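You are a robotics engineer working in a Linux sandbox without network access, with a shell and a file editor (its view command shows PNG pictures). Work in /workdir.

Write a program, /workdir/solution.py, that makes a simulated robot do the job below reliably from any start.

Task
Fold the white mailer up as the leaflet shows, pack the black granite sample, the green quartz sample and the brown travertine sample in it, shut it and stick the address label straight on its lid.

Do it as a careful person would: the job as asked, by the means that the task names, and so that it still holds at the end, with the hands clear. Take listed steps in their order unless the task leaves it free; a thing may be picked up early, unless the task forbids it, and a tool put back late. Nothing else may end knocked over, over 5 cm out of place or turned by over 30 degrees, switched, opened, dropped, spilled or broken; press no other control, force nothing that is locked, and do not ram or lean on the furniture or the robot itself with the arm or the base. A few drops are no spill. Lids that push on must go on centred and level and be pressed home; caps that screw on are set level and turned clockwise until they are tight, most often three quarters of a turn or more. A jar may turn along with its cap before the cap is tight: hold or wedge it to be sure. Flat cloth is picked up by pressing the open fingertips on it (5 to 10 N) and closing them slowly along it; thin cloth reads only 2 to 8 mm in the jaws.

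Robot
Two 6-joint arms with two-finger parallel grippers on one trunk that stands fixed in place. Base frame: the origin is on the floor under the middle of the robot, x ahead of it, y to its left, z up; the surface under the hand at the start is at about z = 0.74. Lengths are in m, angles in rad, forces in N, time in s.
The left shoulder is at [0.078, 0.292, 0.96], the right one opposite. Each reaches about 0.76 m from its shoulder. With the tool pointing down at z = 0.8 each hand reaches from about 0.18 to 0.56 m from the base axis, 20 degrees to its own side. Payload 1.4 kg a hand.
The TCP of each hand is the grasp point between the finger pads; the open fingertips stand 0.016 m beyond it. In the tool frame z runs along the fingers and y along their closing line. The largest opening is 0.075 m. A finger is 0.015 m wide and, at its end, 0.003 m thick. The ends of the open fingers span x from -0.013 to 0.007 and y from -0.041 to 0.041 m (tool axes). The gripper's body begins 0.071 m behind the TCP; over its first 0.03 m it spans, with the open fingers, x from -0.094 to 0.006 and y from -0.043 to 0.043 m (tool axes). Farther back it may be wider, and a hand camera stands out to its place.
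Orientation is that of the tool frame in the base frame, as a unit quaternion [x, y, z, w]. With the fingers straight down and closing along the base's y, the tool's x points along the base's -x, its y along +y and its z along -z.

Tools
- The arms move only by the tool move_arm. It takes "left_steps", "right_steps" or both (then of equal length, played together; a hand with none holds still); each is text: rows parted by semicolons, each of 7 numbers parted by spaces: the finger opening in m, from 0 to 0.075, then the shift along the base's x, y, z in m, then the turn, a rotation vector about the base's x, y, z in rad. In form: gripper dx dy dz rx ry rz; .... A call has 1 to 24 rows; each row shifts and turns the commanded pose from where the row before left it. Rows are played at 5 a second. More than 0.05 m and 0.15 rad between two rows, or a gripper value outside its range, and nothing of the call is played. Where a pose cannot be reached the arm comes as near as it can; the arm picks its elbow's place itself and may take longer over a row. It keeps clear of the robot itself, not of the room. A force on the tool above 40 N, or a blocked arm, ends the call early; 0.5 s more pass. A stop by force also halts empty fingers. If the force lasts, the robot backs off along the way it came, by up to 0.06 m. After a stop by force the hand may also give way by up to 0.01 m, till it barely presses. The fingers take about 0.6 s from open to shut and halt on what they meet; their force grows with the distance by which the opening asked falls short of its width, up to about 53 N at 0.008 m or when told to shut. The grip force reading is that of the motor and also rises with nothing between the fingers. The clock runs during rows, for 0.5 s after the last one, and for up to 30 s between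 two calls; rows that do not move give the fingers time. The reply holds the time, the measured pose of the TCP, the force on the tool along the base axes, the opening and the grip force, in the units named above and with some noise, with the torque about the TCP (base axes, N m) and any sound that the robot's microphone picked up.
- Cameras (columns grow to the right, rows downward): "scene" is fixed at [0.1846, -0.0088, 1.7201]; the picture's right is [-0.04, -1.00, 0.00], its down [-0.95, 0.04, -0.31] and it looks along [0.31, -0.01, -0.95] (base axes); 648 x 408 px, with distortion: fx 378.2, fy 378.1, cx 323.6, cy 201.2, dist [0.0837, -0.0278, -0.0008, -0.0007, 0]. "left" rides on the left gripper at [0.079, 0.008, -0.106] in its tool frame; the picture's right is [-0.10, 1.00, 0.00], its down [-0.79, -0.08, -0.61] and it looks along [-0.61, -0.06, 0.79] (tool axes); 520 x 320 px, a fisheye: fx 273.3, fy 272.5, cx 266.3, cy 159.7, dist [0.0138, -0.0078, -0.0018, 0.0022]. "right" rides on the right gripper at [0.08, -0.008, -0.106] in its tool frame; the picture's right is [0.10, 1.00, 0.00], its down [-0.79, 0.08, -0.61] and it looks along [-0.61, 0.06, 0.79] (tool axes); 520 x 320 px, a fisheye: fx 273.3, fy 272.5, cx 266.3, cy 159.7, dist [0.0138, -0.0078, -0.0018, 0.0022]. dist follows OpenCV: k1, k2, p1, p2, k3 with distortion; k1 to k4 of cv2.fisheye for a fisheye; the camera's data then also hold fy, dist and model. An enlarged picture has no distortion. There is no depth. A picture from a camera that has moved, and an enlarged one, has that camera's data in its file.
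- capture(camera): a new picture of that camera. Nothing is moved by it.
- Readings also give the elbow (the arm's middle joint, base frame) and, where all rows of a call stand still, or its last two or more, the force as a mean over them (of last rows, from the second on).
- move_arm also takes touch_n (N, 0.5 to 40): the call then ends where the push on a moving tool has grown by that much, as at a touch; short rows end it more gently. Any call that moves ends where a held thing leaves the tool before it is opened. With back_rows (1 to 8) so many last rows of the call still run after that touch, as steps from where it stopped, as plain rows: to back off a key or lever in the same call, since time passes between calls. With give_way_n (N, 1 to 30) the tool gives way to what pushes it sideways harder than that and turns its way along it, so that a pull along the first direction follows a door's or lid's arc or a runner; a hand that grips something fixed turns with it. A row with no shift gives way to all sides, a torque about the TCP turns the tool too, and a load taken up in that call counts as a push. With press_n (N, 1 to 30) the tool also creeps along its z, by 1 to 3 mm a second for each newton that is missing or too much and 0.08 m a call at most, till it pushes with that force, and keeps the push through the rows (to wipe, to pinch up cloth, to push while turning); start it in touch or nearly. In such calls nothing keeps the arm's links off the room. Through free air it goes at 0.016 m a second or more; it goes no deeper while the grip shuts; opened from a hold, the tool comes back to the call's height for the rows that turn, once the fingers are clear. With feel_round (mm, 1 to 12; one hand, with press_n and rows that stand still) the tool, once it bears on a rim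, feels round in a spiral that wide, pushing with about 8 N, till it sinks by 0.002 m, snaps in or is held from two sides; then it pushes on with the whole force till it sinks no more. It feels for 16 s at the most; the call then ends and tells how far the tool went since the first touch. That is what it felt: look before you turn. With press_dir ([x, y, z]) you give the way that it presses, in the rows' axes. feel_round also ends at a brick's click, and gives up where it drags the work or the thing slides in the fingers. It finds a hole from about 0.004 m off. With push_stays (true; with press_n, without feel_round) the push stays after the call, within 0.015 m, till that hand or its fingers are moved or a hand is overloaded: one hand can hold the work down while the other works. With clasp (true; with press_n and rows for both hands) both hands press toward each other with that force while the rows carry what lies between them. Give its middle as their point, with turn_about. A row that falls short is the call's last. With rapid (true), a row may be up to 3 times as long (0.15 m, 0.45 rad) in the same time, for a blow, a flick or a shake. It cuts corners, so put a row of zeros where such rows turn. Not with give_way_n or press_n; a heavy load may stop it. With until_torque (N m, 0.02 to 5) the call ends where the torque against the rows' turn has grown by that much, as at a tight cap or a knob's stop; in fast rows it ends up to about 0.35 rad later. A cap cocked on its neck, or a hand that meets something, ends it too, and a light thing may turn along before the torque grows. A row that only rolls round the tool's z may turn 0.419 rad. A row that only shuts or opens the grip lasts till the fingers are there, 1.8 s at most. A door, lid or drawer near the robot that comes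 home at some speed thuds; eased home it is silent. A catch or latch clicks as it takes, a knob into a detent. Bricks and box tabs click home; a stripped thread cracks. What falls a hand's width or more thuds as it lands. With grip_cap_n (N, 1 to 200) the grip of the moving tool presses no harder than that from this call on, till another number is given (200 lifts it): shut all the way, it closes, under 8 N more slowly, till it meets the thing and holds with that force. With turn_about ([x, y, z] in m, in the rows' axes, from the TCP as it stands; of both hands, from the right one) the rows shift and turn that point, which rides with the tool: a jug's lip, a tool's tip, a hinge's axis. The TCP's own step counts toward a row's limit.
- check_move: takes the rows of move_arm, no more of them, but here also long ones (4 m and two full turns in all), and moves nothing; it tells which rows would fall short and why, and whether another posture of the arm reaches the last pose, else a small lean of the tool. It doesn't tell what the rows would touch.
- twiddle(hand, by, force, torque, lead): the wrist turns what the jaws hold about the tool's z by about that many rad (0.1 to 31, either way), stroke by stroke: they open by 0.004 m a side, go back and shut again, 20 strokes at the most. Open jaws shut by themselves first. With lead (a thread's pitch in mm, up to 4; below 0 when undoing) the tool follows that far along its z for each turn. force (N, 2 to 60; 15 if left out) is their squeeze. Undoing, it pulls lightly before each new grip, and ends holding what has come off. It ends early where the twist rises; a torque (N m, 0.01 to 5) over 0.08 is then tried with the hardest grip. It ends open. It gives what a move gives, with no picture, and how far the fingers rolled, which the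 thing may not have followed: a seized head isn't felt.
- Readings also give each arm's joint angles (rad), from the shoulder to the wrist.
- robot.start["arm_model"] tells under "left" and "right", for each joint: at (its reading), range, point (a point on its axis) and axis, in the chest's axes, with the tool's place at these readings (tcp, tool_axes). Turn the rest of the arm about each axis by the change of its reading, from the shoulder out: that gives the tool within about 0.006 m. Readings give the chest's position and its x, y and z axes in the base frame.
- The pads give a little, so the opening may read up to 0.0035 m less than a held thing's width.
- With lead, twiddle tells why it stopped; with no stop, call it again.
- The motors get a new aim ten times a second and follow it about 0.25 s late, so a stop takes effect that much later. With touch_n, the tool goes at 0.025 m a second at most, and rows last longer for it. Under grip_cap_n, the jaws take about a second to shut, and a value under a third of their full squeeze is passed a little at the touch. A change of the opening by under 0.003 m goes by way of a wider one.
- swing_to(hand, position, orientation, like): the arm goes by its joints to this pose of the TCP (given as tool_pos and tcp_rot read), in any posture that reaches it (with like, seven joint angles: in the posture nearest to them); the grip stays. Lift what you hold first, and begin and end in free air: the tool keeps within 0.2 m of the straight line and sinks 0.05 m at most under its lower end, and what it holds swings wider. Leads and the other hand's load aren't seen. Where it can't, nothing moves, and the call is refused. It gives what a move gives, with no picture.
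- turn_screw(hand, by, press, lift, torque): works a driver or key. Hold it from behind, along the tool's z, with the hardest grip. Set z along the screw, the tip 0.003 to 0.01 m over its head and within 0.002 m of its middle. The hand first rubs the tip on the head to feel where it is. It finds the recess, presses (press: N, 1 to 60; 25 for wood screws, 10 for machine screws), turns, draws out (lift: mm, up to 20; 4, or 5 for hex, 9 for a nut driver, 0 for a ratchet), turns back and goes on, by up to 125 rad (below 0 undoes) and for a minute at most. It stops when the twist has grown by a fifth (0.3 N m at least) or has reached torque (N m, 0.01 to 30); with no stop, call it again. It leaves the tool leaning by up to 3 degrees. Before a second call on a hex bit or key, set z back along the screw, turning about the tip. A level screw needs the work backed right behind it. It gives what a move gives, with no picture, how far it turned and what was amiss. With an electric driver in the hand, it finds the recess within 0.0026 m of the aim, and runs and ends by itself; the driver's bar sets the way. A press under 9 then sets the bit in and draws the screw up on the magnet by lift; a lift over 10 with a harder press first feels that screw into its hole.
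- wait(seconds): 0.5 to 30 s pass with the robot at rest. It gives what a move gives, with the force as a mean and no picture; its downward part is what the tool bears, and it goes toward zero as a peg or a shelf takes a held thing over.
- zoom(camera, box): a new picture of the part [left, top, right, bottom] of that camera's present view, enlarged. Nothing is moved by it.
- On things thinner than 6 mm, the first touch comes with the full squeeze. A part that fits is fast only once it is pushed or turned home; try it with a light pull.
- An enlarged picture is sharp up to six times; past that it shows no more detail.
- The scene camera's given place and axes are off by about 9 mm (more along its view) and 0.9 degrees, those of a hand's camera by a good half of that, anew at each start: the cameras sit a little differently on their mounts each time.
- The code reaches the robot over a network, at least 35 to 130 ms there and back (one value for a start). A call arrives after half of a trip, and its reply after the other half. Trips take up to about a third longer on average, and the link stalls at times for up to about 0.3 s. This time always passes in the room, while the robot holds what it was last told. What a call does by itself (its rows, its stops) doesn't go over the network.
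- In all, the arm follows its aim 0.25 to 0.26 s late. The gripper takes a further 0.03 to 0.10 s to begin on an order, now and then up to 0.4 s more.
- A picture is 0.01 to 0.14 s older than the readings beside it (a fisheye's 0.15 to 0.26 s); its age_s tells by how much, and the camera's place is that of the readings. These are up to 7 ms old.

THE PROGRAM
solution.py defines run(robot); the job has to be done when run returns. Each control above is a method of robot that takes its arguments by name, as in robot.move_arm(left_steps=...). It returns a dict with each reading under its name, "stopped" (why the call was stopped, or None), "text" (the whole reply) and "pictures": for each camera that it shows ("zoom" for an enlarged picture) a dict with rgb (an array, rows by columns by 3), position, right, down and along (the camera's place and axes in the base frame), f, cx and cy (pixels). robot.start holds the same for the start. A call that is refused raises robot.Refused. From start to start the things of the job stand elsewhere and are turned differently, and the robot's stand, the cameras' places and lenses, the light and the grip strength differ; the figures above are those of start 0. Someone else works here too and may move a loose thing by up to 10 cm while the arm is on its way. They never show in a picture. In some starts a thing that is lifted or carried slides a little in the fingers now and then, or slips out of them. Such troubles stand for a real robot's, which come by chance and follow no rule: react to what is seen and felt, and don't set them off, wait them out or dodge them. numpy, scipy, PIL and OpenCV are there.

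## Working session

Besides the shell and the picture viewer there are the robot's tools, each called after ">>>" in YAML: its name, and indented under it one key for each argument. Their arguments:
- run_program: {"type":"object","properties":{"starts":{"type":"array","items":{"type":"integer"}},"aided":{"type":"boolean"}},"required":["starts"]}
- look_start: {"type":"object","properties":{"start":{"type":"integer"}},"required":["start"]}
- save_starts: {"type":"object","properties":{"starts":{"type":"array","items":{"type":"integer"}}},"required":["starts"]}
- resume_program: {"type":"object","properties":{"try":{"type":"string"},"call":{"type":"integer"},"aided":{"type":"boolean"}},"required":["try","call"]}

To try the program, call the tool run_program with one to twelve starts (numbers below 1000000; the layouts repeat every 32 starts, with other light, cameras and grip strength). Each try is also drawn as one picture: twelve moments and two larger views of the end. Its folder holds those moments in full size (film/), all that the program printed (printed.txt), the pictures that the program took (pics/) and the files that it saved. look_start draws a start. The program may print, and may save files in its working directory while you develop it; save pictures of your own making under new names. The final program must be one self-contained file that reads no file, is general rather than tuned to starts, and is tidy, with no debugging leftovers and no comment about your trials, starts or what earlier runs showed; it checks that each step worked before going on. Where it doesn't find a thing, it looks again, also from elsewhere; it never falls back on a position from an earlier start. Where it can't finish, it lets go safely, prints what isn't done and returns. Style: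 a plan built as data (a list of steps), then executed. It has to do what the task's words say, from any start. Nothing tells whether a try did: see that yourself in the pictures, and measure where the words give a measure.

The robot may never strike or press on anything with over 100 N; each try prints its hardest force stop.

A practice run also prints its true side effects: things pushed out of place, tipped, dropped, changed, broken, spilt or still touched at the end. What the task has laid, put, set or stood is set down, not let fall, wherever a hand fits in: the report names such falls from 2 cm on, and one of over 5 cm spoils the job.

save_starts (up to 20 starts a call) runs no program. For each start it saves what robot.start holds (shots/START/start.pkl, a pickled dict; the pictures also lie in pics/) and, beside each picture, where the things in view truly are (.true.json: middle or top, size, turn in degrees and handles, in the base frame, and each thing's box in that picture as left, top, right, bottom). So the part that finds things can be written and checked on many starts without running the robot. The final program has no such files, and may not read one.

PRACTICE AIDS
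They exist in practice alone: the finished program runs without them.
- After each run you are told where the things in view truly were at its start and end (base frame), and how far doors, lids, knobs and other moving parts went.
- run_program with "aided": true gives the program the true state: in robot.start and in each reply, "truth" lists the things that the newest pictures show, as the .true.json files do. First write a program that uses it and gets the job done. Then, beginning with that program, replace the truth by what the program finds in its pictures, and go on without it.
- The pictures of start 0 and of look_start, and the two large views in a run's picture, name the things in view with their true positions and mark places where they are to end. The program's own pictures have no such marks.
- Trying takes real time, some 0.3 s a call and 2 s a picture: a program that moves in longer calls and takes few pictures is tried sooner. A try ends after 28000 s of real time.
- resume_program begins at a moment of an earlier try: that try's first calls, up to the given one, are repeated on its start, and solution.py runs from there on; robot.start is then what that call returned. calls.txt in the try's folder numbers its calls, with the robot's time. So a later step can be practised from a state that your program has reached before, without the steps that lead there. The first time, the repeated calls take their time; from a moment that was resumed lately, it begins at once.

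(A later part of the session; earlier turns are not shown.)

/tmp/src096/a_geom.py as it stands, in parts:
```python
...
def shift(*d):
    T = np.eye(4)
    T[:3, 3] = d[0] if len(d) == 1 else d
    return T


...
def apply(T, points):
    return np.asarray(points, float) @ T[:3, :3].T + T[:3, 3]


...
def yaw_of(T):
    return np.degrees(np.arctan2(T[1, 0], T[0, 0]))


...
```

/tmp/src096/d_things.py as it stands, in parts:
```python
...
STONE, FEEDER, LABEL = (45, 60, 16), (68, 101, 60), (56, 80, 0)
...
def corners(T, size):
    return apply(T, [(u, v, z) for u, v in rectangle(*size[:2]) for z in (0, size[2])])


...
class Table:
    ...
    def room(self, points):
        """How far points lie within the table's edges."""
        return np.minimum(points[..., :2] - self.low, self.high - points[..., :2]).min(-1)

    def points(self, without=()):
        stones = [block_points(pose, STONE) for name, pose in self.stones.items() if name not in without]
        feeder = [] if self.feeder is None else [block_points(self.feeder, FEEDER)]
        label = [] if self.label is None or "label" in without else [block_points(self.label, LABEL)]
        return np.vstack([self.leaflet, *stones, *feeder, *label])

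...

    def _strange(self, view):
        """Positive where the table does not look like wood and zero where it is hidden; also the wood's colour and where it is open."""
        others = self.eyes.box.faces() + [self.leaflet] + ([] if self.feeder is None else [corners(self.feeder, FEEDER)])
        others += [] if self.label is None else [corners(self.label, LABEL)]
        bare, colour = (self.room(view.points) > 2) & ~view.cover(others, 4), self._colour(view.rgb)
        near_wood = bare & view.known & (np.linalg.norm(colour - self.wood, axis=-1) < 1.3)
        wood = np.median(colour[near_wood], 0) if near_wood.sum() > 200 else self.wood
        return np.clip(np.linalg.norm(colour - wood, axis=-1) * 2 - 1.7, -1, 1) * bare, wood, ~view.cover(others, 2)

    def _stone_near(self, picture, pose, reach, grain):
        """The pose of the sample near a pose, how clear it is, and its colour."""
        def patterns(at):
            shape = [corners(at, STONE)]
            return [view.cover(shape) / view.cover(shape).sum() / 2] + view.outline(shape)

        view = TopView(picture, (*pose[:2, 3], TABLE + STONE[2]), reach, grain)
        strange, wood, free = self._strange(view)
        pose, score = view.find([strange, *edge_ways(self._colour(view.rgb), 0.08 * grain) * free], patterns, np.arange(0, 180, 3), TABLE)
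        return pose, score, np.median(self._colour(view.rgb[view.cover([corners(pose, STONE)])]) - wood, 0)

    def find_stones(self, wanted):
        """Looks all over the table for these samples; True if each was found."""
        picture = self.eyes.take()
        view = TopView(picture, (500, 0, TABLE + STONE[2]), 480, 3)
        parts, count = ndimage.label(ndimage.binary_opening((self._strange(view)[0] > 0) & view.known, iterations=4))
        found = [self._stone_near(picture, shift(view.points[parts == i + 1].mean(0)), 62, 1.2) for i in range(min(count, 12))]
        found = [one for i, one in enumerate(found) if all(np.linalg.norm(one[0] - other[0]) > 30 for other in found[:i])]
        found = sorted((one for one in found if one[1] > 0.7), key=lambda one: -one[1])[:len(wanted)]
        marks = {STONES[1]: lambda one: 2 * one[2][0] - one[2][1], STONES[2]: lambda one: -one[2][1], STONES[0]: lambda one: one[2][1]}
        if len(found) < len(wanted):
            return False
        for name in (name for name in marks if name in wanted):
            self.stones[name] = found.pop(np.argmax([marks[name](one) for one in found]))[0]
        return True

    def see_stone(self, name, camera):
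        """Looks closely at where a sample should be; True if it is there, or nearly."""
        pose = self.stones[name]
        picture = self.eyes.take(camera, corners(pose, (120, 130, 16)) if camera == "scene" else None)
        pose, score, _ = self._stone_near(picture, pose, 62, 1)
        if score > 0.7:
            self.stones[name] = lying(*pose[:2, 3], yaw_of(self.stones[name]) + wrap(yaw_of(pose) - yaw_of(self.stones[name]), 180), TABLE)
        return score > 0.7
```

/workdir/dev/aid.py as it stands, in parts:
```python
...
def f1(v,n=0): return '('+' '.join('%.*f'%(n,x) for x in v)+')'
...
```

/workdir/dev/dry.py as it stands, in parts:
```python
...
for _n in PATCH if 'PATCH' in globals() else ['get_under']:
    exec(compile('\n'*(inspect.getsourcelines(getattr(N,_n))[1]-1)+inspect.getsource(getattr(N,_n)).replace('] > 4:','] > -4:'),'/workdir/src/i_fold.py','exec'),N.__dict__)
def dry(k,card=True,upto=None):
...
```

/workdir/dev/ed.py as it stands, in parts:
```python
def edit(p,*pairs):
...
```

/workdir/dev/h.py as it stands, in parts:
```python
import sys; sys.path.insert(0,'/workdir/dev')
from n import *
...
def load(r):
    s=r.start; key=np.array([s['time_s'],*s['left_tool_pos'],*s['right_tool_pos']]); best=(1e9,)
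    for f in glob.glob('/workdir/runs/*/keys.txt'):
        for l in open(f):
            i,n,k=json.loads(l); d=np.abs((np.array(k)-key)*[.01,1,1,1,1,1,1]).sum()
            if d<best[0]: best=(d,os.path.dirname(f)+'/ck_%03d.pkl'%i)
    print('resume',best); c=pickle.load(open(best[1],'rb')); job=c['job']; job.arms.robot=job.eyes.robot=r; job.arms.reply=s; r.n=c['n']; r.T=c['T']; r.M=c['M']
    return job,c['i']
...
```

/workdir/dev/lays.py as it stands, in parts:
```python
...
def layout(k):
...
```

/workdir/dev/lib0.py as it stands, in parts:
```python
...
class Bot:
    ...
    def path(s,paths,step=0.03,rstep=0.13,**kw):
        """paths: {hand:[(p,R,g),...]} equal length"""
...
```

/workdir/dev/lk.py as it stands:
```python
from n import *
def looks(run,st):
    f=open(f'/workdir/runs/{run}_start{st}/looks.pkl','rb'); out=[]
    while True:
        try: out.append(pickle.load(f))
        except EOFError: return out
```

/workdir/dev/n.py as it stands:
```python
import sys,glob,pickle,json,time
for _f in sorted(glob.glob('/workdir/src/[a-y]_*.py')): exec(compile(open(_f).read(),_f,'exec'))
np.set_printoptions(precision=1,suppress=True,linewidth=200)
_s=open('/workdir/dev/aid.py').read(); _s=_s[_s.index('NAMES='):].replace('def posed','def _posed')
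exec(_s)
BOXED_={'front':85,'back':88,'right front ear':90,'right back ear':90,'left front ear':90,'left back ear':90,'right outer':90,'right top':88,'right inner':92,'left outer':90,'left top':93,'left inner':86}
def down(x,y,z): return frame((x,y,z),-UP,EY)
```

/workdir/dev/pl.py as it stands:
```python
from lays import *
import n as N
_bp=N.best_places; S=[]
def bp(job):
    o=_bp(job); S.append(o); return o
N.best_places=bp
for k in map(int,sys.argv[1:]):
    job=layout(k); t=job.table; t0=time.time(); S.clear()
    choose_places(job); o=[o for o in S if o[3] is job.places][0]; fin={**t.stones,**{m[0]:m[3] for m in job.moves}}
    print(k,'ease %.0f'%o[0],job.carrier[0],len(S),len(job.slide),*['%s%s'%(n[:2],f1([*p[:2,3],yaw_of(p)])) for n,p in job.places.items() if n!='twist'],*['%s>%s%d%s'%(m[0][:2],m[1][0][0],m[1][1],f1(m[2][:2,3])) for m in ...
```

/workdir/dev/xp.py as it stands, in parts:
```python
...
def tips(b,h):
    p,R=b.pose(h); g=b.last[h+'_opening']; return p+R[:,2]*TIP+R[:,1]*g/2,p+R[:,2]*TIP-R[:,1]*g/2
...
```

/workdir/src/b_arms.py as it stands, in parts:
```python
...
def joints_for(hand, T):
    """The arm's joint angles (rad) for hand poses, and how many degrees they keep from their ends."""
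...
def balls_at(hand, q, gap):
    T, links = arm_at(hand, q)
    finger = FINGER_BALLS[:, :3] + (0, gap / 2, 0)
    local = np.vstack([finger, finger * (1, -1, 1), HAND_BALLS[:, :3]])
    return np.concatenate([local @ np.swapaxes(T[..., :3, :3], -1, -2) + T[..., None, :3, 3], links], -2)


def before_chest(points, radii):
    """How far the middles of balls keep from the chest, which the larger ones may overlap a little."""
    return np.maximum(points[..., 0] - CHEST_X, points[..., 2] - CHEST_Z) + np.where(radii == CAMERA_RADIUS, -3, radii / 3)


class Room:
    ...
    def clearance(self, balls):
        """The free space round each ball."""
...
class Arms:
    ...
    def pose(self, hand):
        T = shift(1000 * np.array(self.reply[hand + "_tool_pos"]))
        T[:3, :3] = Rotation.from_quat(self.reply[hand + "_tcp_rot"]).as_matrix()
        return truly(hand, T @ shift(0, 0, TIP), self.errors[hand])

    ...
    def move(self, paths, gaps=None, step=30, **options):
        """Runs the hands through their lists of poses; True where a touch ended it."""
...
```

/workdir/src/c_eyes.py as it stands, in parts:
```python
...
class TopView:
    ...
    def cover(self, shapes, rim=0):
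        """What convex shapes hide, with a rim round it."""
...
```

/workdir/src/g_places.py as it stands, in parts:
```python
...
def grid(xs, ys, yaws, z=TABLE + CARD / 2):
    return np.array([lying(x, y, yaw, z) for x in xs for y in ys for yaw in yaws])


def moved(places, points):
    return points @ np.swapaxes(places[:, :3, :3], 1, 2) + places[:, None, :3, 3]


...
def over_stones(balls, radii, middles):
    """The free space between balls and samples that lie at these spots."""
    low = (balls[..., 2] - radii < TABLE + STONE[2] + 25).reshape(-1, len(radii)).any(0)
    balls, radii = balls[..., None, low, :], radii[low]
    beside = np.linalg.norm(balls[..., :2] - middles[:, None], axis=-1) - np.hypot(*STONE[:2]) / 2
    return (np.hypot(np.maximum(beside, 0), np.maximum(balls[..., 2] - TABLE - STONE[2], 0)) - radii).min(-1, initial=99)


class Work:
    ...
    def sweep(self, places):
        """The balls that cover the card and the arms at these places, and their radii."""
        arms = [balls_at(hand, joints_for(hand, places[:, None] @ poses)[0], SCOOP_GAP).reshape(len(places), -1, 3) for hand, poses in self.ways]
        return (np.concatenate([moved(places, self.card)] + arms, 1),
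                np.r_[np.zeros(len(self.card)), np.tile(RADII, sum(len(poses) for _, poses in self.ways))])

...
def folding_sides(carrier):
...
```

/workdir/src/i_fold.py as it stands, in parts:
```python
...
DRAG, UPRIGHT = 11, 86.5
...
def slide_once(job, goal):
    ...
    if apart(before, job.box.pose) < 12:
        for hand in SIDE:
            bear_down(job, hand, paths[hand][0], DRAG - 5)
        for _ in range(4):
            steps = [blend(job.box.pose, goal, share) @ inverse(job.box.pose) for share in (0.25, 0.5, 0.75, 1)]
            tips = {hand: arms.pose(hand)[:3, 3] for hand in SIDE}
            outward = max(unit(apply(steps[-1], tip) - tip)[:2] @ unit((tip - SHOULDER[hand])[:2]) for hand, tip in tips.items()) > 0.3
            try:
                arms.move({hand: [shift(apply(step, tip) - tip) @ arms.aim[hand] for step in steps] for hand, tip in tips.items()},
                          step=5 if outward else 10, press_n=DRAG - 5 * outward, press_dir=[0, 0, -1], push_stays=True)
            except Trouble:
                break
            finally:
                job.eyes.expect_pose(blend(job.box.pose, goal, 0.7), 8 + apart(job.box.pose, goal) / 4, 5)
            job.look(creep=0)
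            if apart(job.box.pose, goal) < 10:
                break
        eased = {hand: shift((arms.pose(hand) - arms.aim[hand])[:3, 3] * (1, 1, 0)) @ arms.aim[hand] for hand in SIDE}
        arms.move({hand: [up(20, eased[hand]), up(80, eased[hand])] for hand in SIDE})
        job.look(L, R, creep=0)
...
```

```bash
cd /workdir; sed -n 1,434p src/c_eyes.py | grep -n "def \|^class " ; sed -n '/^class TopView/,$p' src/c_eyes.py
```

```text
5:class Picture:
8:    def __init__(self, shot, camera="scene"):
19:    def pixels(self, points):
33:    def blot(self, hand, balls):
44:    def shows(self, pixels):
47:    def sample(self, image, pixels):
52:    def edges_near(self, pixels, normals, reach, plain):
76:def match(gains, offsets, strengths, noise, start, tries):
92:def rim_of(name):
110:def card_before(panels, eye, points):
121:def mailer_edges(box, eye):
149:def edge_ways(layers, faint):
155:class TopView:
158:    def __init__(self, picture, middle, reach, grain):
169:    def cover(self, shapes, rim=0):
178:    def pattern(self, shapes, rim):
184:    def outline(self, shapes):
190:    def find(self, fields, patterns, yaws, height, reach=np.inf):
212:class Eyes:
215:    def __init__(self, robot, arms):
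226:    def camera_pose(self, picture, errors):
233:    def take(self, camera="scene", around=None):
248:    def _edges(self, picture, box):
258:    def _gains(self, picture, box, errors, points, slopes, names):
260:        def turning(axis, about):
276:    def _fit(self, pictures):
282:        def state():
312:    def _likeness(self, pictures, box, panels):
325:    def _scan(self):
337:    def _accept(self, box, errors, doubt):
342:    def _forget(self, index, spread):
346:    def expect(self, angles, spread=10, or_as_before=False):
355:    def fix(self, angles):
360:    def expect_pose(self, pose, slide, twist, tilt=0.2):
364:    def search(self):
370:    def search_round(self, pose, reach, twist):
372:        def patterns(at):
380:    def look(self, *hands, slide=6, tilt=0.2, creep=2.5, least=0.38):
401:    def look_aloft(self, guesses, hand):
412:    def learn_fingertips(self, hand, pictures):
417:        def pixel(tip, errors):
class TopView:
    """A picture laid out on a level plane, with x down the rows and y along them."""

    def __init__(self, picture, middle, reach, grain):
        self.middle, self.grain, self.eye = np.array(middle, float), grain, picture.pose[:3, 3]
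        self.half = int(reach / grain)
        self.points = self.middle + grain * np.mgrid[-self.half:self.half + 1, -self.half:self.half + 1, :1].transpose(1, 2, 3, 0)[:, :, 0]
        pixels = picture.pixels(self.points)
        self.known = picture.shows(pixels)
        self.rgb = picture.sample(picture.rgb, pixels)
        self.tint, _, self.light = np.moveaxis(picture.sample(picture.layers, pixels), -1, 0)
        self.grey = np.clip((self.tint - picture.white + 0.22) / 0.08, -1, 1)
        self.white = np.where(self.light > 85, self.grey, -1)

    def cover(self, shapes, rim=0):
        """What convex shapes hide, with a rim round it."""
        mask = np.zeros(self.known.shape, np.uint8)
        for points in shapes:
            rays = points - self.eye
            spots = (self.eye + rays * (self.middle[2] - self.eye[2]) / np.minimum(rays[:, 2:], -20) - self.middle) / self.grain + self.half
            cv2.fillConvexPoly(mask, cv2.convexHull(np.round(16 * spots[:, 1::-1]).astype(np.int32)), 1, shift=4)
        return cv2.distanceTransform(1 - mask, cv2.DIST_L2, 5) * self.grain <= rim if rim else mask > 0

    def pattern(self, shapes, rim):
        """Positive on the shapes and negative round them."""
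        within = self.cover(shapes)
        around = self.cover(shapes, rim) & ~within
        return within / within.sum() - around / around.sum()

    def outline(self, shapes):
        """Two patterns that go with the fields of edge_ways."""
        ways = edge_ways(self.cover(shapes), 1)
        ways *= np.hypot(*ways) > 0.01
        return list(ways / np.hypot(*ways).sum())

    def find(self, fields, patterns, yaws, height, reach=np.inf):
        """The level pose at which the patterns, made for a pose, agree best with the fields, and how well."""
        best = (None, -np.inf)
        for yaw in yaws:
            pose, score = lying(*self.middle[:2], yaw, height), np.where(np.linalg.norm(self.points - self.middle, axis=2) > reach, -9.0, 0)
            for field, pattern in zip(fields, patterns(pose)):
                size = np.abs(np.argwhere(pattern) - self.half).max()
                kernel = pattern[self.half - size:self.half + size + 1, self.half - size:self.half + size + 1]
                score += cv2.filter2D((field * self.known).astype(np.float32), -1, kernel, borderType=cv2.BORDER_CONSTANT)
            if score.max() > best[1]:
                best = (lying(*self.points.reshape(-1, 3)[score.argmax(), :2], yaw, height), score.max())
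        return best


# ---------------------------------------------------------------- knowing where things are

UNKNOWNS = {"pose": slice(0, 6), "creases": slice(6, 22), "scene": slice(22, 28), L: slice(28, 46), R: slice(46, 64)}
ARM_DOUBT = [4, 4, 7, 0.6, 0.6, 0.6] + [0.7, 0.8, 1, 2, 2, 2] + [7, 5, 2.5, 0.3, 0.7, 0.3]
FIRST_DOUBT = np.r_[15, 15, 0.1, 0.03, 0.03, 4, np.full(16, 0.1), 7, 7, 10, 0.8, 0.8, 0.8, ARM_DOUBT, ARM_DOUBT]
FINGERTIP = np.array([3.7, 1.6, 0])


class Eyes:
    """A Kalman filter for the mailer's pose and creases and the errors of cameras and arms, fed with edges."""

    def __init__(self, robot, arms):
        self.robot, self.arms = robot, arms
        self.box = Mailer(lying(430, 0, -90))
        self.errors = np.zeros(len(FIRST_DOUBT))
        self.doubt = np.diag(FIRST_DOUBT ** 2)
        self.mount = {hand: inverse(arms.pose(hand)) @ Picture(robot.start["pictures"][hand]).given for hand in SIDE}
        self.whole = Picture(robot.start["pictures"]["scene"])
        self.changed = {}
        self.loose = dict.fromkeys(CREASES, 1.0)
        self.pictures = []

    def camera_pose(self, picture, errors):
        own = errors[UNKNOWNS[picture.camera]]
        if picture.camera == "scene":
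            return nudge(own, picture.given[:3, 3]) @ picture.given
        mount = self.mount[picture.camera]
        return truly(picture.camera, picture.given @ inverse(mount), own[6:]) @ mount @ nudge(own[:6])

    def take(self, camera="scene", around=None):
        """A new picture, from the scene camera enlarged round some points if they are given."""
        if around is None:
            picture = Picture(self.robot.capture(camera=camera)["pictures"][camera], camera)
        else:
            self.whole.pose = self.camera_pose(self.whole, self.errors)
            pixels, size = self.whole.pixels(around), np.array(self.whole.rgb.shape[1::-1])
            low = np.clip(pixels.min(0) - 16, 0, size - 40)
            high = np.clip(pixels.max(0) + 16, low + 39, size - 1)
            picture = Picture(self.robot.zoom(camera="scene", box=[int(c) for c in (*low, *high)])["pictures"]["zoom"])
        picture.pose = self.camera_pose(picture, self.errors)
        for hand in SIDE:
            picture.blot(hand, self.arms.balls(hand))
        return picture

    def _edges(self, picture, box):
        """The mailer's edges in view: points, pixels, normals, pixels moved per mm, whether plain, and panel names."""
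        points, ways, across, plain, names = mailer_edges(box, picture.pose[:3, 3])
        pixels = picture.pixels(points)
        normals = (picture.pixels(points + 0.1 * ways) - pixels)[:, ::-1] * (1, -1)
        normals /= np.linalg.norm(normals, axis=1)[:, None] + 1e-12
        scale = ((picture.pixels(points + 0.1 * across) - pixels) * normals).sum(1, keepdims=True) / 0.1
        seen = picture.shows(pixels)
        return [part[seen] for part in (points, pixels, normals * np.sign(scale), np.abs(scale) * across, plain, names)]

    def _gains(self, picture, box, errors, points, slopes, names):
        """How far each edge moves in the picture with each of the unknowns."""
        def turning(axis, about):
            return (np.cross(np.radians(axis), points - about) * slopes).sum(1)

        gains = np.zeros((len(points), len(errors)))
        gains[:, :3] = slopes @ box.pose[:3, :3]
        gains[:, 3:6] = np.transpose([turning(axis, box.pose[:3, 3]) for axis in box.pose[:3, :3].T])
        for i, crease in enumerate(CREASES, 6):
            _, at, out, _ = PANELS[crease]
            moved = np.isin(names, [name for name in PANELS if hangs_on(name, crease)])
            gains[:, i] = moved * turning(box.panel(crease)[:3, :3] @ (out[1], -out[0], 0), box.point(crease, *at))
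        here = self.camera_pose(picture, errors)
        for i in np.arange(len(errors))[UNKNOWNS[picture.camera]]:
            step = between(here, self.camera_pose(picture, errors + 0.01 * np.eye(len(errors))[i])) / 0.01
            gains[:, i] = -slopes @ step[:3] - turning(step[3:], here[:3, 3])
        return gains

    def _fit(self, pictures):
        """The mailer, errors and doubt that the pictures lead to, and the share of the edges that they bear out."""
        count = len(self.errors)
        root = np.linalg.cholesky(self.doubt + 1e-9 * np.eye(count))
        z = np.zeros(count + 6 * len(pictures))

        def state():
            change = root @ z[:count]
            angles = {name: self.box.angles[name] + more for name, more in zip(CREASES, change[UNKNOWNS["creases"]])}
            return Mailer(self.box.pose @ nudge(change[:6]), angles), self.errors + change

        for tries, reach in ((48, 2.5), (16, 1), (1, 0.3), (1, 0.1)):
            box, errors = state()
            rows = []
            for k, picture in enumerate(pictures):
                own = slice(count + 6 * k, count + 6 * k + 6)
                shake = np.repeat((0.3, 0.01) if picture.camera == "scene" else (0.8, 0.2), 3)
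                pose = self.camera_pose(picture, errors)
                picture.pose = nudge(z[own] * shake, pose[:3, 3]) @ pose
                points, pixels, normals, slopes, plain, names = self._edges(picture, box)
                if len(points) >= 20:
                    gains = np.zeros((len(points), len(z)))
                    gains[:, :count] = self._gains(picture, box, errors, points, slopes, names) @ root
                    gains[:, own] = -np.c_[slopes, np.cross(points - pose[:3, 3], np.radians(slopes))] * shake
                    found = picture.edges_near(pixels, normals, 4 + reach * np.linalg.norm(gains, axis=1), plain)
                    rows.append((gains, *found, np.hypot(0.7, 0.5 * np.linalg.norm(slopes, axis=1)), plain))
            if not rows:
                return self.box, self.errors, self.doubt, 0.0
            gains, offsets, strengths, noise, plain = (np.concatenate(part) for part in zip(*rows))
            _, sizes, basis = np.linalg.svd(gains, full_matrices=False)
            basis = basis[sizes > 0.05]
            found, weights, agreement = match(gains @ basis.T, offsets, strengths, noise, basis @ z, tries)
            z = found @ basis
        left = np.linalg.inv((gains.T * weights) @ gains + np.eye(len(z)))[:count, :count]
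        return *state(), root @ left @ root.T, np.sum(agreement[plain] > 0.2) / (plain.sum() + 8)

    def _likeness(self, pictures, box, panels):
        """How well the pictures bear out some of the panels."""
        total = 0
        for picture in pictures:
            _, pixels, normals, slopes, plain, names = self._edges(picture, box)
            own = np.isin(names, panels)
            if own.any():
                width = 1 + 1.3 * np.linalg.norm(slopes[own], axis=1)
                offsets, strengths = picture.edges_near(pixels[own], normals[own], 3 * width, plain[own])
                likely = (strengths * np.exp(-0.5 * (offsets / width[:, None]) ** 2)).max(1)
                total += np.sum((likely - 0.4) * np.where(plain[own], 1, 0.3))
        return total

    def _scan(self):
        """Like _fit for the hands' pictures and a new one, after trying out the angles of the creases that were worked on."""
        pictures = self.pictures + [self.take(around=self.box.points())]
        left = sorted(self.changed, key=CREASES.index)
        while left:
            crease, box = left.pop(0), self._fit(pictures)[0]
            angles, expected = self.changed[crease]
            panels = [name for name in PANELS if hangs_on(name, crease) and not any(hangs_on(name, other) for other in left)]
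            scores = [self._likeness(pictures, box.bent({crease: angle}), panels) for angle in angles]
            self.box = self.box.bent({crease: angles[np.argmax(np.maximum(scores, 0) - np.minimum(np.abs(angles - expected) / 8, 4))]})
        return self._fit(pictures)

    def _accept(self, box, errors, doubt):
        self.box, self.errors, self.doubt = box, errors, doubt
        for hand in SIDE:
            self.arms.correct(hand, errors[UNKNOWNS[hand]][6:])

    def _forget(self, index, spread):
        self.doubt[index], self.doubt[:, index] = 0, 0
        self.doubt[index, index] = np.square(spread)

    def expect(self, angles, spread=10, or_as_before=False):
        """Notes the angles that creases should have now."""
        for crease, angle in angles.items():
            self._forget(6 + CREASES.index(crease), spread)
            if or_as_before:
                low, high = sorted((angle, self.box.angles[crease]))
                self.changed[crease] = np.arange(max(low - 15, -10), min(high + 25, 96 if crease in ENDS else 180), 2.5), angle
        self.box = self.box.bent(angles)

    def fix(self, angles):
        """Notes the angles that creases keep from now on."""
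        self.expect(angles, 1)
        self.loose.update(dict.fromkeys(angles, 0))

    def expect_pose(self, pose, slide, twist, tilt=0.2):
        self.box = self.box.at(pose)
        self._forget(np.arange(6), (slide, slide, 1.5 * tilt, tilt, tilt, twist))

    def search(self):
        """Looks for the blank all over the table."""
        view = TopView(self.take(), (500, 0, TABLE + CARD), 480, 4)
        pose, _ = view.find([view.white], lambda at: [view.pattern(self.box.at(at).faces(), 30)], np.arange(0, 360, 5), TABLE + CARD / 2)
        self.expect_pose(pose, 15, 4)

    def search_round(self, pose, reach, twist):
        """Looks for the mailer round a pose."""
        def patterns(at):
            faces = self.box.at(at).faces()
            return [view.pattern(faces, 30) / 2] + view.outline(faces)

        view = TopView(self.take(), pose[:3, 3], 480, 4)
        fields = [view.grey, *edge_ways(np.dstack([100 * view.tint, 30 * np.log(view.light + 12)]), 3)]
        self.expect_pose(view.find(fields, patterns, yaw_of(pose) + np.arange(-twist, twist + 1, 5), pose[2, 3], reach)[0], 18, 4)

    def look(self, *hands, slide=6, tilt=0.2, creep=2.5, least=0.38):
        """Finds the mailer on the table again, by the scene camera and the cameras of these hands; False if they do not show it."""
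        before = lying(*self.box.pose[:2, 3], yaw_of(self.box.pose))
        self.box = self.box.at(before)
        self._forget([2, 3, 4], 0)
        self.doubt[:22, :22] += np.diag(np.r_[slide, slide, 1.5 * tilt, tilt, tilt, slide / 2, creep * np.array(list(self.loose.values()))] ** 2)
        self.pictures = [self.take(hand) for hand in hands]
        prior = self.box, self.errors, self.doubt.copy()
        found = self._scan()
        for enough, reach, twist in ((0.55, 130, 40), (least, 250, 180)):
            if found[-1] < enough:
                self.search_round(before, reach, twist)
                found = max(found, self._scan(), key=lambda fit: fit[-1] + 0.05 * (fit is found))
        self.support = found[-1]
        if self.support < least:
            self._accept(*prior)
            return False
        self._accept(*found[:-1])
        self.changed = {}
        return True

    def look_aloft(self, guesses, hand):
        """How the mailer hangs in the air, from some guesses; the first of them if the pictures do not tell."""
        prior = self.box, self.errors, self.doubt.copy()
        pictures, fits = [self.take(hand), self.take(around=np.vstack([box.points() for box in guesses]))], []
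        self._forget(np.arange(22), [6, 6, 6, 3, 3, 5] + [3] * 16)
        for self.box in guesses:
            fits.append(self._fit(pictures))
        self._accept(*prior)
        box, _, _, self.support = max(fits, key=lambda fit: fit[-1] + 0.05 * (fit is fits[0]))
        return box if self.support > 0.45 else guesses[0]

    def learn_fingertips(self, hand, pictures):
        """Sets a hand's camera right by where its open fingertips are in pictures with changing backgrounds."""
        picture, light = pictures[0], np.max([picture.layers[..., 2] for picture in pictures], 0)
        own = np.arange(UNKNOWNS[hand].start, UNKNOWNS[hand].start + 6)

        def pixel(tip, errors):
            picture.pose = self.mount[hand] @ nudge(errors)
            return picture.pixels(tip)

        for side in (-1, 1):
            tip = (FINGERTIP + (0, WIDE / 2, 0)) * (1, side, 1)
            guess = pixel(tip, self.errors[own])
            spots = guess + np.mgrid[-16:16:0.25, -16:16:0.25].T
            dark = picture.sample(light, spots) < 150
            if dark[:8].any() or not dark[-8:].any():
                continue
            top = np.argmax(dark.any(1))
            found = np.array([spots[top:top + 6][dark[top:top + 6]][:, 0].mean(), spots[top, 0, 1]])
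            gains = np.zeros((2, len(self.errors)))
            gains[:, own] = np.transpose([pixel(tip, self.errors[own] + 0.01 * e) - guess for e in np.eye(6)]) / 0.01
            trust = self.doubt @ gains.T @ np.linalg.inv(gains @ self.doubt @ gains.T + 0.7 ** 2 * np.eye(2))
            change = trust @ (found - guess)
            self._accept(self.box.at(self.box.pose @ nudge(change[:6])), self.errors + change, self.doubt - trust @ gains @ self.doubt)
```

```bash
cd /workdir; cat lg.sh; grep -n "slide_blank" -A60 runs/096_start68/log.txt | cut -c1-190 | grep -v "^.*  T " | head -70
```

```text
#!/bin/bash
# lg.sh [run number] [start] [tail lines]; V=1 also shows traced moves
N=${1:-$(ls /workdir/runs | tail -1 | cut -c1-3)}
for R in /workdir/runs/${N}_start${2:-*}; do echo "#### ${R##*/}"; if [ -n "$V" ]; then cat $R/log.txt; else grep -v '^\[[0-9 s]*\]   ' $R/log.txt | grep -v '\] ck '; fi | tail -n ${3:-400} | cut -c1-${W:-200}; done; date
79:[85 124s] == 33 slide_blank cpu20 wall269
80-[86 129s]     L (489 246 795) d (0 1 2 0 0 0) F (2 1 -1) g0.0
82-[87 135s]     R (372 2 793) d (-1 -1 0 -0 -0 0) F (1 -0 2) g0.0
84-[90 135s] look lr 0.94  (436 118 -158)  | err (-5 6 0)  0.5s
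85-[91 137s]     L (488 246 758) d (-0 1 3 -0 0 0) F (1 0 1) g0.0
87-[92 138s]     L (489 246 755) d (0 0 -0 -0 0 0) F (-2 0 1) g0.0
89-[93 139s]     L (489 246 744) d (0 0 0 0 0 0) F (-0 0 2) g0.0
91-[94 141s]     L (489 246 743) d (-0 -0 -1 0 0 0) F (-2 0 9) g0.0
93-[95 142s]     R (373 3 758) d (-0 1 3 -0 0 0) F (0 -1 2) g0.0
95-[96 143s]     R (373 3 754) d (-1 1 -1 -0 0 0) F (0 -0 0) g0.0
97-[97 144s]     R (372 3 744) d (0 0 0 -0 0 0) F (1 1 2) g0.0
99-[98 147s]     R (372 3 742) d (-1 0 -1 0 -0 -0) F (-2 -1 10) g0.0
101-[99 152s]     L (374 157 741) d (52 3 -2 2 -12 1) F (5 7 14) g0.0
102-[99 152s]     R (430 -77 741) d (-2 14 -1 4 1 0) F (-4 1 11) g0.0
104-[100 152s] look  0.97  (421 59 -129)  | err (-4 6 1)  0.1s
105-[101 155s]     L (294 86 744) d (42 -12 1 -1 -11 -0) F (12 -0 -5) g0.0
106-[101 155s]     R (444 -95 741) d (-1 15 -1 5 1 0) F (-4 1 12) g0.0
108-[102 155s] look  0.98  (393 34 -112)  | err (-3 6 0)  0.1s
109-[103 156s]     L (287 71 746) d (49 -12 4 0 -14 -8) F (25 6 8) g0.0
110-[103 156s]     R (445 -95 742) d (0 18 -1 5 0 0) F (-2 4 11) g0.0
112-[104 156s] look  0.97  (394 34 -112)  | err (-5 6 0)  0.1s
113-[105 158s]     L (280 60 747) d (56 -6 4 3 -18 -13) F (32 11 15) g0.0
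114-[105 158s]     R (444 -96 741) d (0 21 -2 6 0 0) F (-3 3 14) g0.0
116-[106 158s] look  0.97  (394 34 -112)  | err (-5 5 0)  0.1s
117-[107 160s]     L (280 61 807) d (1 1 -16 0 -0 -0) F (-0 0 -3) g0.0
118-[107 160s]     R (443 -98 806) d (-1 -2 -16 -0 -0 -0) F (0 -0 -1) g0.0
120-[110 160s] look lr 0.96  (394 32 -112)  | err (-5 6 1)  0.5s
121-[111 163s]     L (470 242 796) d (-0 0 3 -0 -0 1) F (-5 -1 1) g0.0
123-[112 164s]     R (368 -19 796) d (2 -0 3 -0 -0 -0) F (3 2 -1) g0.0
125-[115 164s] look lr 0.94  (394 32 -112)  | err (-5 6 0)  0.5s
126-[116 166s]     L (470 242 758) d (-0 0 3 -0 0 0) F (0 -0 1) g0.0
128-[117 167s]     L (470 241 754) d (-1 -0 -1 -0 0 0) F (-0 0 1) g0.0
130-[118 168s]     L (470 241 744) d (0 0 0 0 0 0) F (1 0 2) g0.0
132-[119 170s]     L (469 241 743) d (-0 0 -1 0 0 -0) F (-1 1 8) g0.0
134-[120 171s]     R (368 -19 760) d (1 -1 4 -0 0 -0) F (-1 -0 1) g0.0
136-[121 172s]     R (366 -18 754) d (-0 -0 -1 -0 0 -0) F (-1 -1 1) g0.0
138-[122 174s]     R (365 -19 743) d (0 0 0 0 0 0) F (0 1 2) g0.0
--
161:[132 186s] TROUBLE stopped in row 3 (left hand): the force on the tool passed its limit at 40 N (the readings are from after the  slide_blank:66 <genexpr>:66 slide_once:55 move:53 move:2
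162-[132 186s]     L (293 140 743) d (0 0 0 0 0 -0) F (-0 2 5) g0.0
163-[132 186s]     R (371 -67 744) d (0 0 0 0 0 -0) F (0 0 4) g0.0
165-[134 188s]     L (288 143 815) d (-5 3 -3 1 1 0) F (-0 0 -1) g0.0
167-[135 190s]     R (359 -81 821) d (-3 -3 -4 -1 0 -0) F (1 0 -2) g0.0
169-[136 193s]     L (279 438 920) d (-1 -2 -0 -0 -0 1) F (1 -0 1) g0.0
171-[137 197s]     R (281 -440 921) d (1 -0 1 -0 0 -0) F (-1 1 -1) g0.0
173-[138 197s] look  0.98  (374 -3 -92)  | err (-6 5 1)  0.1s
174-[138 197s] == 30 survey cpu24 wall437
175-[139 197s] look  0.98  (374 -3 -92)  | err (-6 5 1)  0.1s
176-[142 197s] == 31 choose_places cpu25 wall447
177-[142 197s] table (214 -294) (916 429) leaflet 714 carrier left stuck [] slide 2 start(350 -30 -90) twist(20 0 0) topple(310 -15 4) sides(375 135 -85) gr>l15(527 272)
178-[142 197s] == 32 clear_stones cpu32 wall453
179-[143 207s]     L (490 388 815) d (-2 0 1 -0 1 0) F (-1 0 0) g69.4
181-[144 207s] stone green left True (499 390) err(-9 5 0)
182-[145 209s]     L (497 391 768) d (0 1 2 -0 1 0) F (-2 -1 0) g69.4
184-[146 209s]     L (496 390 761) d (-1 0 -1 0 -0 -0) F (1 0 2) g69.4
186-[147 211s]     L (496 390 741) d (0 0 0 0 -0 0) F (-2 0 1) g69.4
188-[148 212s]     L (496 390 741) d (0 -0 -2 0 0 0) F (-0 -0 -0) g69.4
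190-[149 213s]     L (495 390 742) d (-1 -0 -1 0 0 -0) F (-1 -1 0) g44.5
192-[150 214s]     L (488 387 815) d (-2 -1 -3 -0 0 -0) F (4 1 -2) g44.5
194-[151 216s]     L (519 274 815) d (0 2 1 0 -0 0) F (-3 0 -2) g44.5
196-[152 219s]     L (525 273 758) d (0 1 0 0 0 0) F (2 0 -0) g44.5
198-[153 220s]     L (524 272 755) d (-1 0 -1 0 0 -0) F (5 -0 -3) g44.5
200-[154 221s]     L (525 272 741) d (0 0 0 -0 0 0) F (-2 0 -1) g44.5
202-[155 222s]     L (526 273 741) d (1 0 -0 -0 -0 0) F (0 -0 1) g56.5
204-[156 224s]     L (519 274 812) d (0 1 -3 0 -1 0) F (0 1 -1) g56.5
206:[156 224s] == 33 slide_blank cpu32 wall488
207-[157 226s]     L (374 223 795) d (1 1 2 -0 0 -0) F (2 0 -1) g0.0
209-[158 230s]     R (367 -59 793) d (0 -1 0 -0 -0 0) F (-1 -1 1) g0.0
211-[161 230s] look lr 0.97  (374 -3 -92)  | err (-6 5 1)  0.5s
212-[162 231s]     L (373 222 759) d (1 -0 4 -0 0 -0) F (0 1 2) g0.0
```

```bash
cd /workdir; sed -n '138,162p' runs/096_start68/log.txt | grep -v "  T " | cut -c1-150
```

```text
[122 174s]     R (365 -19 743) d (0 0 0 0 0 0) F (0 1 2) g0.0
[123 176s]     R (365 -19 742) d (-0 -0 -1 0 0 0) F (-1 -2 8) g0.0
[124 179s]     L (414 223 741) d (55 4 -2 2 -13 -0) F (6 4 10) g0.0
[124 179s]     R (368 -34 741) d (9 27 -1 7 -2 1) F (-0 1 12) g0.0
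[125 179s] look  0.97  (390 24 -108)  | err (-5 6 1)  0.1s
[126 182s]     L (331 187 739) d (57 -1 -4 1 -14 0) F (1 5 17) g0.0
[126 182s]     R (370 -64 741) d (16 29 -1 8 -3 1) F (-0 4 12) g0.0
[127 182s] look  0.96  (379 3 -96)  | err (-5 6 0)  0.1s
[128 183s]     L (306 174 739) d (64 -1 -4 1 -15 2) F (8 8 15) g0.0
[128 183s]     R (369 -69 741) d (22 33 -1 9 -5 1) F (2 5 9) g0.0
[129 183s] look  0.96  (378 0 -96)  | err (-5 5 1)  0.1s
[130 185s]     L (286 140 747) d (73 -22 5 -1 -20 -7) F (27 1 13) g0.0
[130 185s]     R (368 -73 741) d (26 34 -2 9 -6 1) F (1 4 10) g0.0
[131 185s] look  0.96  (377 -3 -96)  | err (-5 6 1)  0.1s
[132 186s]     L (293 140 743) d (0 0 0 0 0 -0) F (-0 2 5) g0.0
[132 186s]     R (371 -67 744) d (0 0 0 0 0 -0) F (0 0 4) g0.0
[132 186s] TROUBLE stopped in row 3 (left hand): the force on the tool passed its limit at 40 N (the readings are from after the  slide_blank:66 <gene
[132 186s]     L (293 140 743) d (0 0 0 0 0 -0) F (-0 2 5) g0.0
```

```bash
cd /workdir/dev; cat > /tmp/e1.py <<'EOF'
import sys; sys.path.insert(0,'/workdir/dev')
from ed import edit
edit('src/i_fold.py',
("""            try:
                arms.move({hand: [shift(apply(step, tip) - tip) @ arms.aim[hand] for step in steps] for hand, tip in tips.items()},
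                          step=5 if outward else 10, press_n=DRAG - 5 * outward, press_dir=[0, 0, -1], push_stays=True)
""","""            paths = {hand: [shift(apply(step, tip) - tip) @ arms.aim[hand] for step in steps] for hand, tip in tips.items()}
            if min(room.clearance(balls_at(hand, joints_for(hand, paths[hand][-1])[0], 0)).min() for hand in SIDE) < -3:
                break
            try:
                arms.move(paths, step=5 if outward else 10, press_n=DRAG - 5 * outward, press_dir=[0, 0, -1], push_stays=True)
"""))
edit('src/d_things.py',
("""    def _strange(self, view):
""","""    def _strange(self, view, taken=()):
"""),
("""        others += [] if self.label is None else [corners(self.label, LABEL)]
""","""        others += [corners(pose, STONE) for pose in taken] + ([] if self.label is None else [corners(self.label, LABEL)])
"""),
("""    def _stone_near(self, picture, pose, reach, grain):
        \"\"\"The pose of the sample near a pose, how clear it is, and its colour.\"\"\"
""","""    def _stone_near(self, picture, pose, taken, grain):
        \"\"\"The pose of the sample near a pose, apart from those that are taken, how clear it is, and its colour.\"\"\"
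"""),
("""TABLE + STONE[2]), reach, grain)
        strange, wood, free = self._strange(view)
""","""TABLE + STONE[2]), 62, grain)
        strange, wood, free = self._strange(view, taken)
"""),
(("        parts, count = ndimage.label(ndimage.binary_opening((self._strange","        marks = {"),
"""        odd, found = (self._strange(view)[0] > 0) & view.known, []
        for _ in range(12):
            depth = ndimage.distance_transform_edt(odd) * view.grain
            if depth.max() < 10:
                break
            spot = view.points.reshape(-1, 3)[depth.argmax()]
            one = self._stone_near(picture, shift(spot), [other[0] for other in found], 1.2)
            odd &= np.linalg.norm(view.points - spot, axis=-1) > 20
            if one[1] > 0.7:
                odd &= ~view.cover([corners(one[0], STONE)], 5)
                found.append(one)
        found = sorted(found, key=lambda one: -one[1])[:len(wanted)]
"""),
("""        pose, score, _ = self._stone_near(picture, pose, 62, 1)
""","""        pose, score, _ = self._stone_near(picture, pose, [self.stones[other] for other in self.stones if other != name], 1)
"""))
EOF
python3 /tmp/e1.py; sed -n '/def find_stones/,/def see_stone/p' ../src/d_things.py; cat ed.py; ls /workdir/shots | tr '\n' ' '; ls
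```

```text
    def find_stones(self, wanted):
        """Looks all over the table for these samples; True if each was found."""
        picture = self.eyes.take()
        view = TopView(picture, (500, 0, TABLE + STONE[2]), 480, 3)
        odd, found = (self._strange(view)[0] > 0) & view.known, []
        for _ in range(12):
            depth = ndimage.distance_transform_edt(odd) * view.grain
            if depth.max() < 10:
                break
            spot = view.points.reshape(-1, 3)[depth.argmax()]
            one = self._stone_near(picture, shift(spot), [other[0] for other in found], 1.2)
            odd &= np.linalg.norm(view.points - spot, axis=-1) > 20
            if one[1] > 0.7:
                odd &= ~view.cover([corners(one[0], STONE)], 5)
                found.append(one)
        found = sorted(found, key=lambda one: -one[1])[:len(wanted)]
        marks = {STONES[1]: lambda one: 2 * one[2][0] - one[2][1], STONES[2]: lambda one: -one[2][1], STONES[0]: lambda one: one[2][1]}
        if len(found) < len(wanted):
            return False
        for name in (name for name in marks if name in wanted):
            self.stones[name] = found.pop(np.argmax([marks[name](one) for one in found]))[0]
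        return True

    def see_stone(self, name, camera):
def edit(p,*pairs):
    p='/workdir/'+p; s=open(p).read()
    for a,b in pairs:
        if isinstance(a,tuple):
            i=s.index(a[0]); j=s.index(a[1],i) if a[1] else len(s); s=s[:i]+b+s[j:]
        else:
            assert s.count(a)==1,(p,a,s.count(a)); s=s.replace(a,b)
    open(p,'w').write(s)
0 1 10 11 12 13 14 15 2 3 4 5 6 7 8 9 __pycache__
a_old.py
aid.py
b_old.py
build.sh
bx.py
c_old.py
cal.py
cal2.py
cal3.py
cal4.py
dry.py
e1.py
ed.py
fast.py
fit.py
gather.py
geo.py
h.py
kin.py
lay.py
lays.py
lib0.py
lk.py
lr.py
map.py
mon.py
mont.py
n.py
ov.py
pl.py
plan.py
q1.py
rp.py
s025.py
s027.py
s030.py
s032.py
s034.py
s040.py
s042.py
s044.py
s047.py
s051.py
s055.py
s056.py
s059.py
s064.py
s067.py
s068.py
s071.py
s074.py
s075.py
s076.py
s079.py
s081.py
s083.py
se.py
see.py
sup.py
sup.sh
t1.py
t2.py
vs.py
vs2.py
vt.py
vv.py
x1.py
xp.py
```

```bash
cd /workdir/dev; cat lr.py; cat > /tmp/p6.py <<'EOF'
import sys; sys.path.insert(0,'/workdir/dev')
from lays import *
job=layout(6); t=job.table
print(t.low,t.high,t.leaflet[:,0].min(),t.leaflet[:,1].min(),t.leaflet[:,1].max(),f1(t.label[:3,3]),yaw_of(t.label),{k[:5]:f1(v[:2,3]) for k,v in t.stones.items()}, f1(job.box.pose[:2,3]),yaw_of(job.box.pose))
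for hand in SIDE:
  w=folding_sides(hand)
  P=grid(np.arange(330,451,15),np.arange(-75,211,15),(-105,-100,-95,-90,-85,-80))
  spare=np.min([job.arms.spare(h,P[:,None]@p).min(1) for h,p in w.ways],0)
  room=t.room(moved(P,w.feet)).min(1)/2
  ends=4+np.abs(t.room(moved(P,w.ends))-10).min(1)/6
  tree=cKDTree(t.points(without=STONES)); fr=[];ch=[];st=[]
  S=np.array([p[:2,3] for p in t.stones.values()])
  for part in np.array_split(np.arange(len(P)),40):
    b,r=w.sweep(P[part]); fr+=list((tree.query(b,distance_upper_bound=80)[0]-6-r).min(1)*.8); ch+=list((before_chest(b,r)-r).min(1)*.8); st+=list(over_stones(b,r,S))
  E=np.min([spare,room,ends,fr,ch],0)
  for i in np.argsort(-E)[:8]: print(hand,f1([*P[i,:2,3],yaw_of(P[i])]),f1([spare[i],room[i],ends[i],fr[i],ch[i]]),f1(st[i]))
EOF
python3 /tmp/p6.py
```

```text
"""replay of recorded looks: from lr import *"""
from n import *
import os,re as _re
from lk import looks
def shot(f):
    d=json.load(open(f[:-4]+'.json')); d['rgb']=cv2.imread(f)[...,::-1].copy(); return d
_files={}
def files(run,st):
    if (run,st) not in _files:
        d=f'/workdir/runs/{run}_start{st}'; pics=sorted((f for f in glob.glob(d+'/pics/*.png') if not os.path.basename(f).startswith('000')),key=lambda f:int(os.path.basename(f).split('_')[0]))
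        calls=[int(l.split()[0]) for l in open(d+'/calls.txt') if l.split()[-1] in('capture','zoom')]
        assert len(calls)==len(pics),(len(calls),len(pics)); _files[run,st]=dict(zip(calls,pics))
    return _files[run,st]
class FakeArms:
    def __init__(s,b): s.b=b
    def balls(s,h): return s.b[h]
    def correct(s,*a): pass
def eyes(run,st,c):
    e=Eyes.__new__(Eyes); e.arms=FakeArms(c['balls']); e.box=c['box']; e.errors=c['errors'].copy(); e.doubt=c['doubt'].astype(float); e.doubt=(e.doubt+e.doubt.T)/2+1e-6*np.eye(64); e.changed=dict(c['changed']); e.mount=c['mount']; e.pictures=[]
    F=[files(run,st)[k] for k in range(c['n0']+1,c['n']+1)]
    def take(camera='scene',around=None):
        want='zoom' if around is not None else camera; f=[x for x in F if x.endswith(want+'.png')]
        if not f: raise KeyError(want)
        p=Picture(shot(f[0]),camera); p.file=f[0]; p.pose=e.camera_pose(p,e.errors)
        for h in SIDE: p.blot(h,c['balls'][h])
        return p
    e.take=take
    if not any(x.endswith('scene.png') for x in F): e.search_round=lambda *y:None
    return e
def overlay(e,P,box,scale=2):
    ims=[]
    for p in P:
        im=cv2.resize(p.shot['rgb'][...,::-1],None,fx=scale,fy=scale,interpolation=cv2.INTER_CUBIC).copy()
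        pts,px,nr,sl,plain,names=e._edges(p,box); w=1+1.3*np.linalg.norm(sl,axis=1)
        if len(px):
            off,st=p.edges_near(px,nr,3*w,plain); lk=(st*np.exp(-.5*(off/w[:,None])**2)).max(1)
            for q,n,pl,l in zip(px,nr,plain,lk):
                c=((0,200,0) if l>.3 else (0,0,255)) if pl else ((255,200,0) if l>.3 else (255,0,255)); a=tuple(int(x) for x in (q+.5)*scale)
                cv2.circle(im,a,1,c,-1); cv2.line(im,a,tuple(int(x) for x in (q+.5)*scale+4*n),c,1)
        ims.append(im)
    h=max(i.shape[0] for i in ims); return np.hstack([np.pad(i,((0,h-i.shape[0]),(0,0),(0,0))) for i in ims])
def stack(rows,out='/tmp/v.png'):
    w=max(r.shape[1] for r in rows); cv2.imwrite(out,np.vstack([np.pad(r,((0,0),(0,w-r.shape[1]),(0,0))) for r in rows]))
def truefit(e,c):
    """fit from the true state"""
    M=c['M']; e.box=Mailer(M.pose,M.angles); e._forget(np.arange(22),[5,5,.5,.3,.3,2]+[.3]*16); e.changed={}
    P=[e.take(h) for h in c['hands']]+[e.take(around=1)]; return P,e._fit(P)
if __name__=='__main__':
    rows=[]
    for a in sys.argv[2:]:
        st,n=map(int,a.split(':')); c=[c for c in looks(sys.argv[1],st) if c['n']==n][0]; e=eyes(sys.argv[1],st,c)
        P,f=truefit(e,c); print(a,'%.2f'%f[-1],f1(between(c['M'].pose,f[0].pose),1)); rows.append(overlay(e,P,f[0]))
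    stack(rows)
[ 167.9 -355.9] [878.9 364.1] 677.9479520877296 -208.05437497026367 240.636170382633 (436 -209 800) -68.0 {'black': '(232 290)', 'green': '(506 253)', 'brown': '(363 306)'} (320 8) -87.0
left (360 120 -90) (-0 76 5 -1 4) (-8 0 -8)
left (375 135 -85) (2 75 7 -1 7) (-8 17 -6)
left (375 150 -85) (-1 68 9 5 7) (-8 19 -6)
left (390 150 -85) (-3 68 9 2 19) (-8 17 -4)
left (360 135 -90) (-4 76 7 7 4) (-8 11 -6)
left (360 135 -85) (4 73 7 3 -5) (-8 24 -5)
left (360 165 -85) (-3 60 12 14 -5) (-8 25 -6)
left (360 120 -85) (7 73 4 -3 -5) (-8 17 -8)
right (360 195 -90) (2 47 17 6 4) (-2 27 -6)
right (375 195 -90) (-2 47 17 1 16) (6 22 -6)
right (375 195 -95) (-2 45 17 6 7) (11 19 -6)
right (360 210 -90) (-3 40 20 14 4) (11 35 -6)
right (375 180 -95) (1 53 14 -4 7) (11 19 -6)
right (375 195 -85) (-4 45 17 -2 7) (-6 29 -6)
right (390 195 -95) (-4 45 17 2 19) (11 11 -6)
right (360 195 -95) (-3 45 17 11 -5) (11 21 -6)
```

```bash
cd /workdir/dev; cat > /tmp/p6.py <<'EOF'
import sys; sys.path.insert(0,'/workdir/dev')
from lays import *
import n as N
job=pickle.load(open('/workdir/runs/096_start70/ck_040.pkl','rb'))['job'] if len(sys.argv)<2 else layout(int(sys.argv[1]))
print(job.table.low,job.table.high,{k[:5]:f1([*v[:2,3],yaw_of(v)]) for k,v in job.table.stones.items()})
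EOF
python3 /tmp/p6.py; python3 /tmp/p6.py 6; grep -n "table\|TROUBLE\|stone" ../runs/096_start70/log.txt | cut -c1-260; python3 pl.py 6
```

```text
[ 178. -354.] [889. 366.] {'green': '(518 249 168)', 'brown': '(375 302 3)', 'black': '(244 288 48)'}
[ 167.9 -355.9] [878.9 364.1] {'black': '(232 290 50)', 'green': '(506 253 -10)', 'brown': '(363 306 4)'}
23:[57 74s] table (178 -354) (889 366) leaflet 700 carrier left stuck ['black granite sample'] slide 2 start(350 -30 -90) twist(20 0 0) topple(310 -30 4) sides(345 -75 -90)
24:[57 74s] == 32 clear_stones cpu24 wall202
237:[191 351s] TROUBLE the right front ear has not stayed in fold_ear:214 require:11
288:[221 406s] TROUBLE stopped in row 3 (right hand): the force on the tool passed its limit at 40 N (the readings are from after the fold_ear:205 go:248 move:53 move:225
325:[240 438s] TROUBLE stopped in row 3 (right hand): the force on the tool passed its limit at 40 N (the readings are from after the fold_ear:205 go:248 move:53 move:225
6 ease -3 l 1 2 st(360 -30 -90) to(310 -15 4) si(375 135 -85) br>l15(575 308) bl>l-15(359 308) bl>l30(611 224) free (78 16 20) 8s
```

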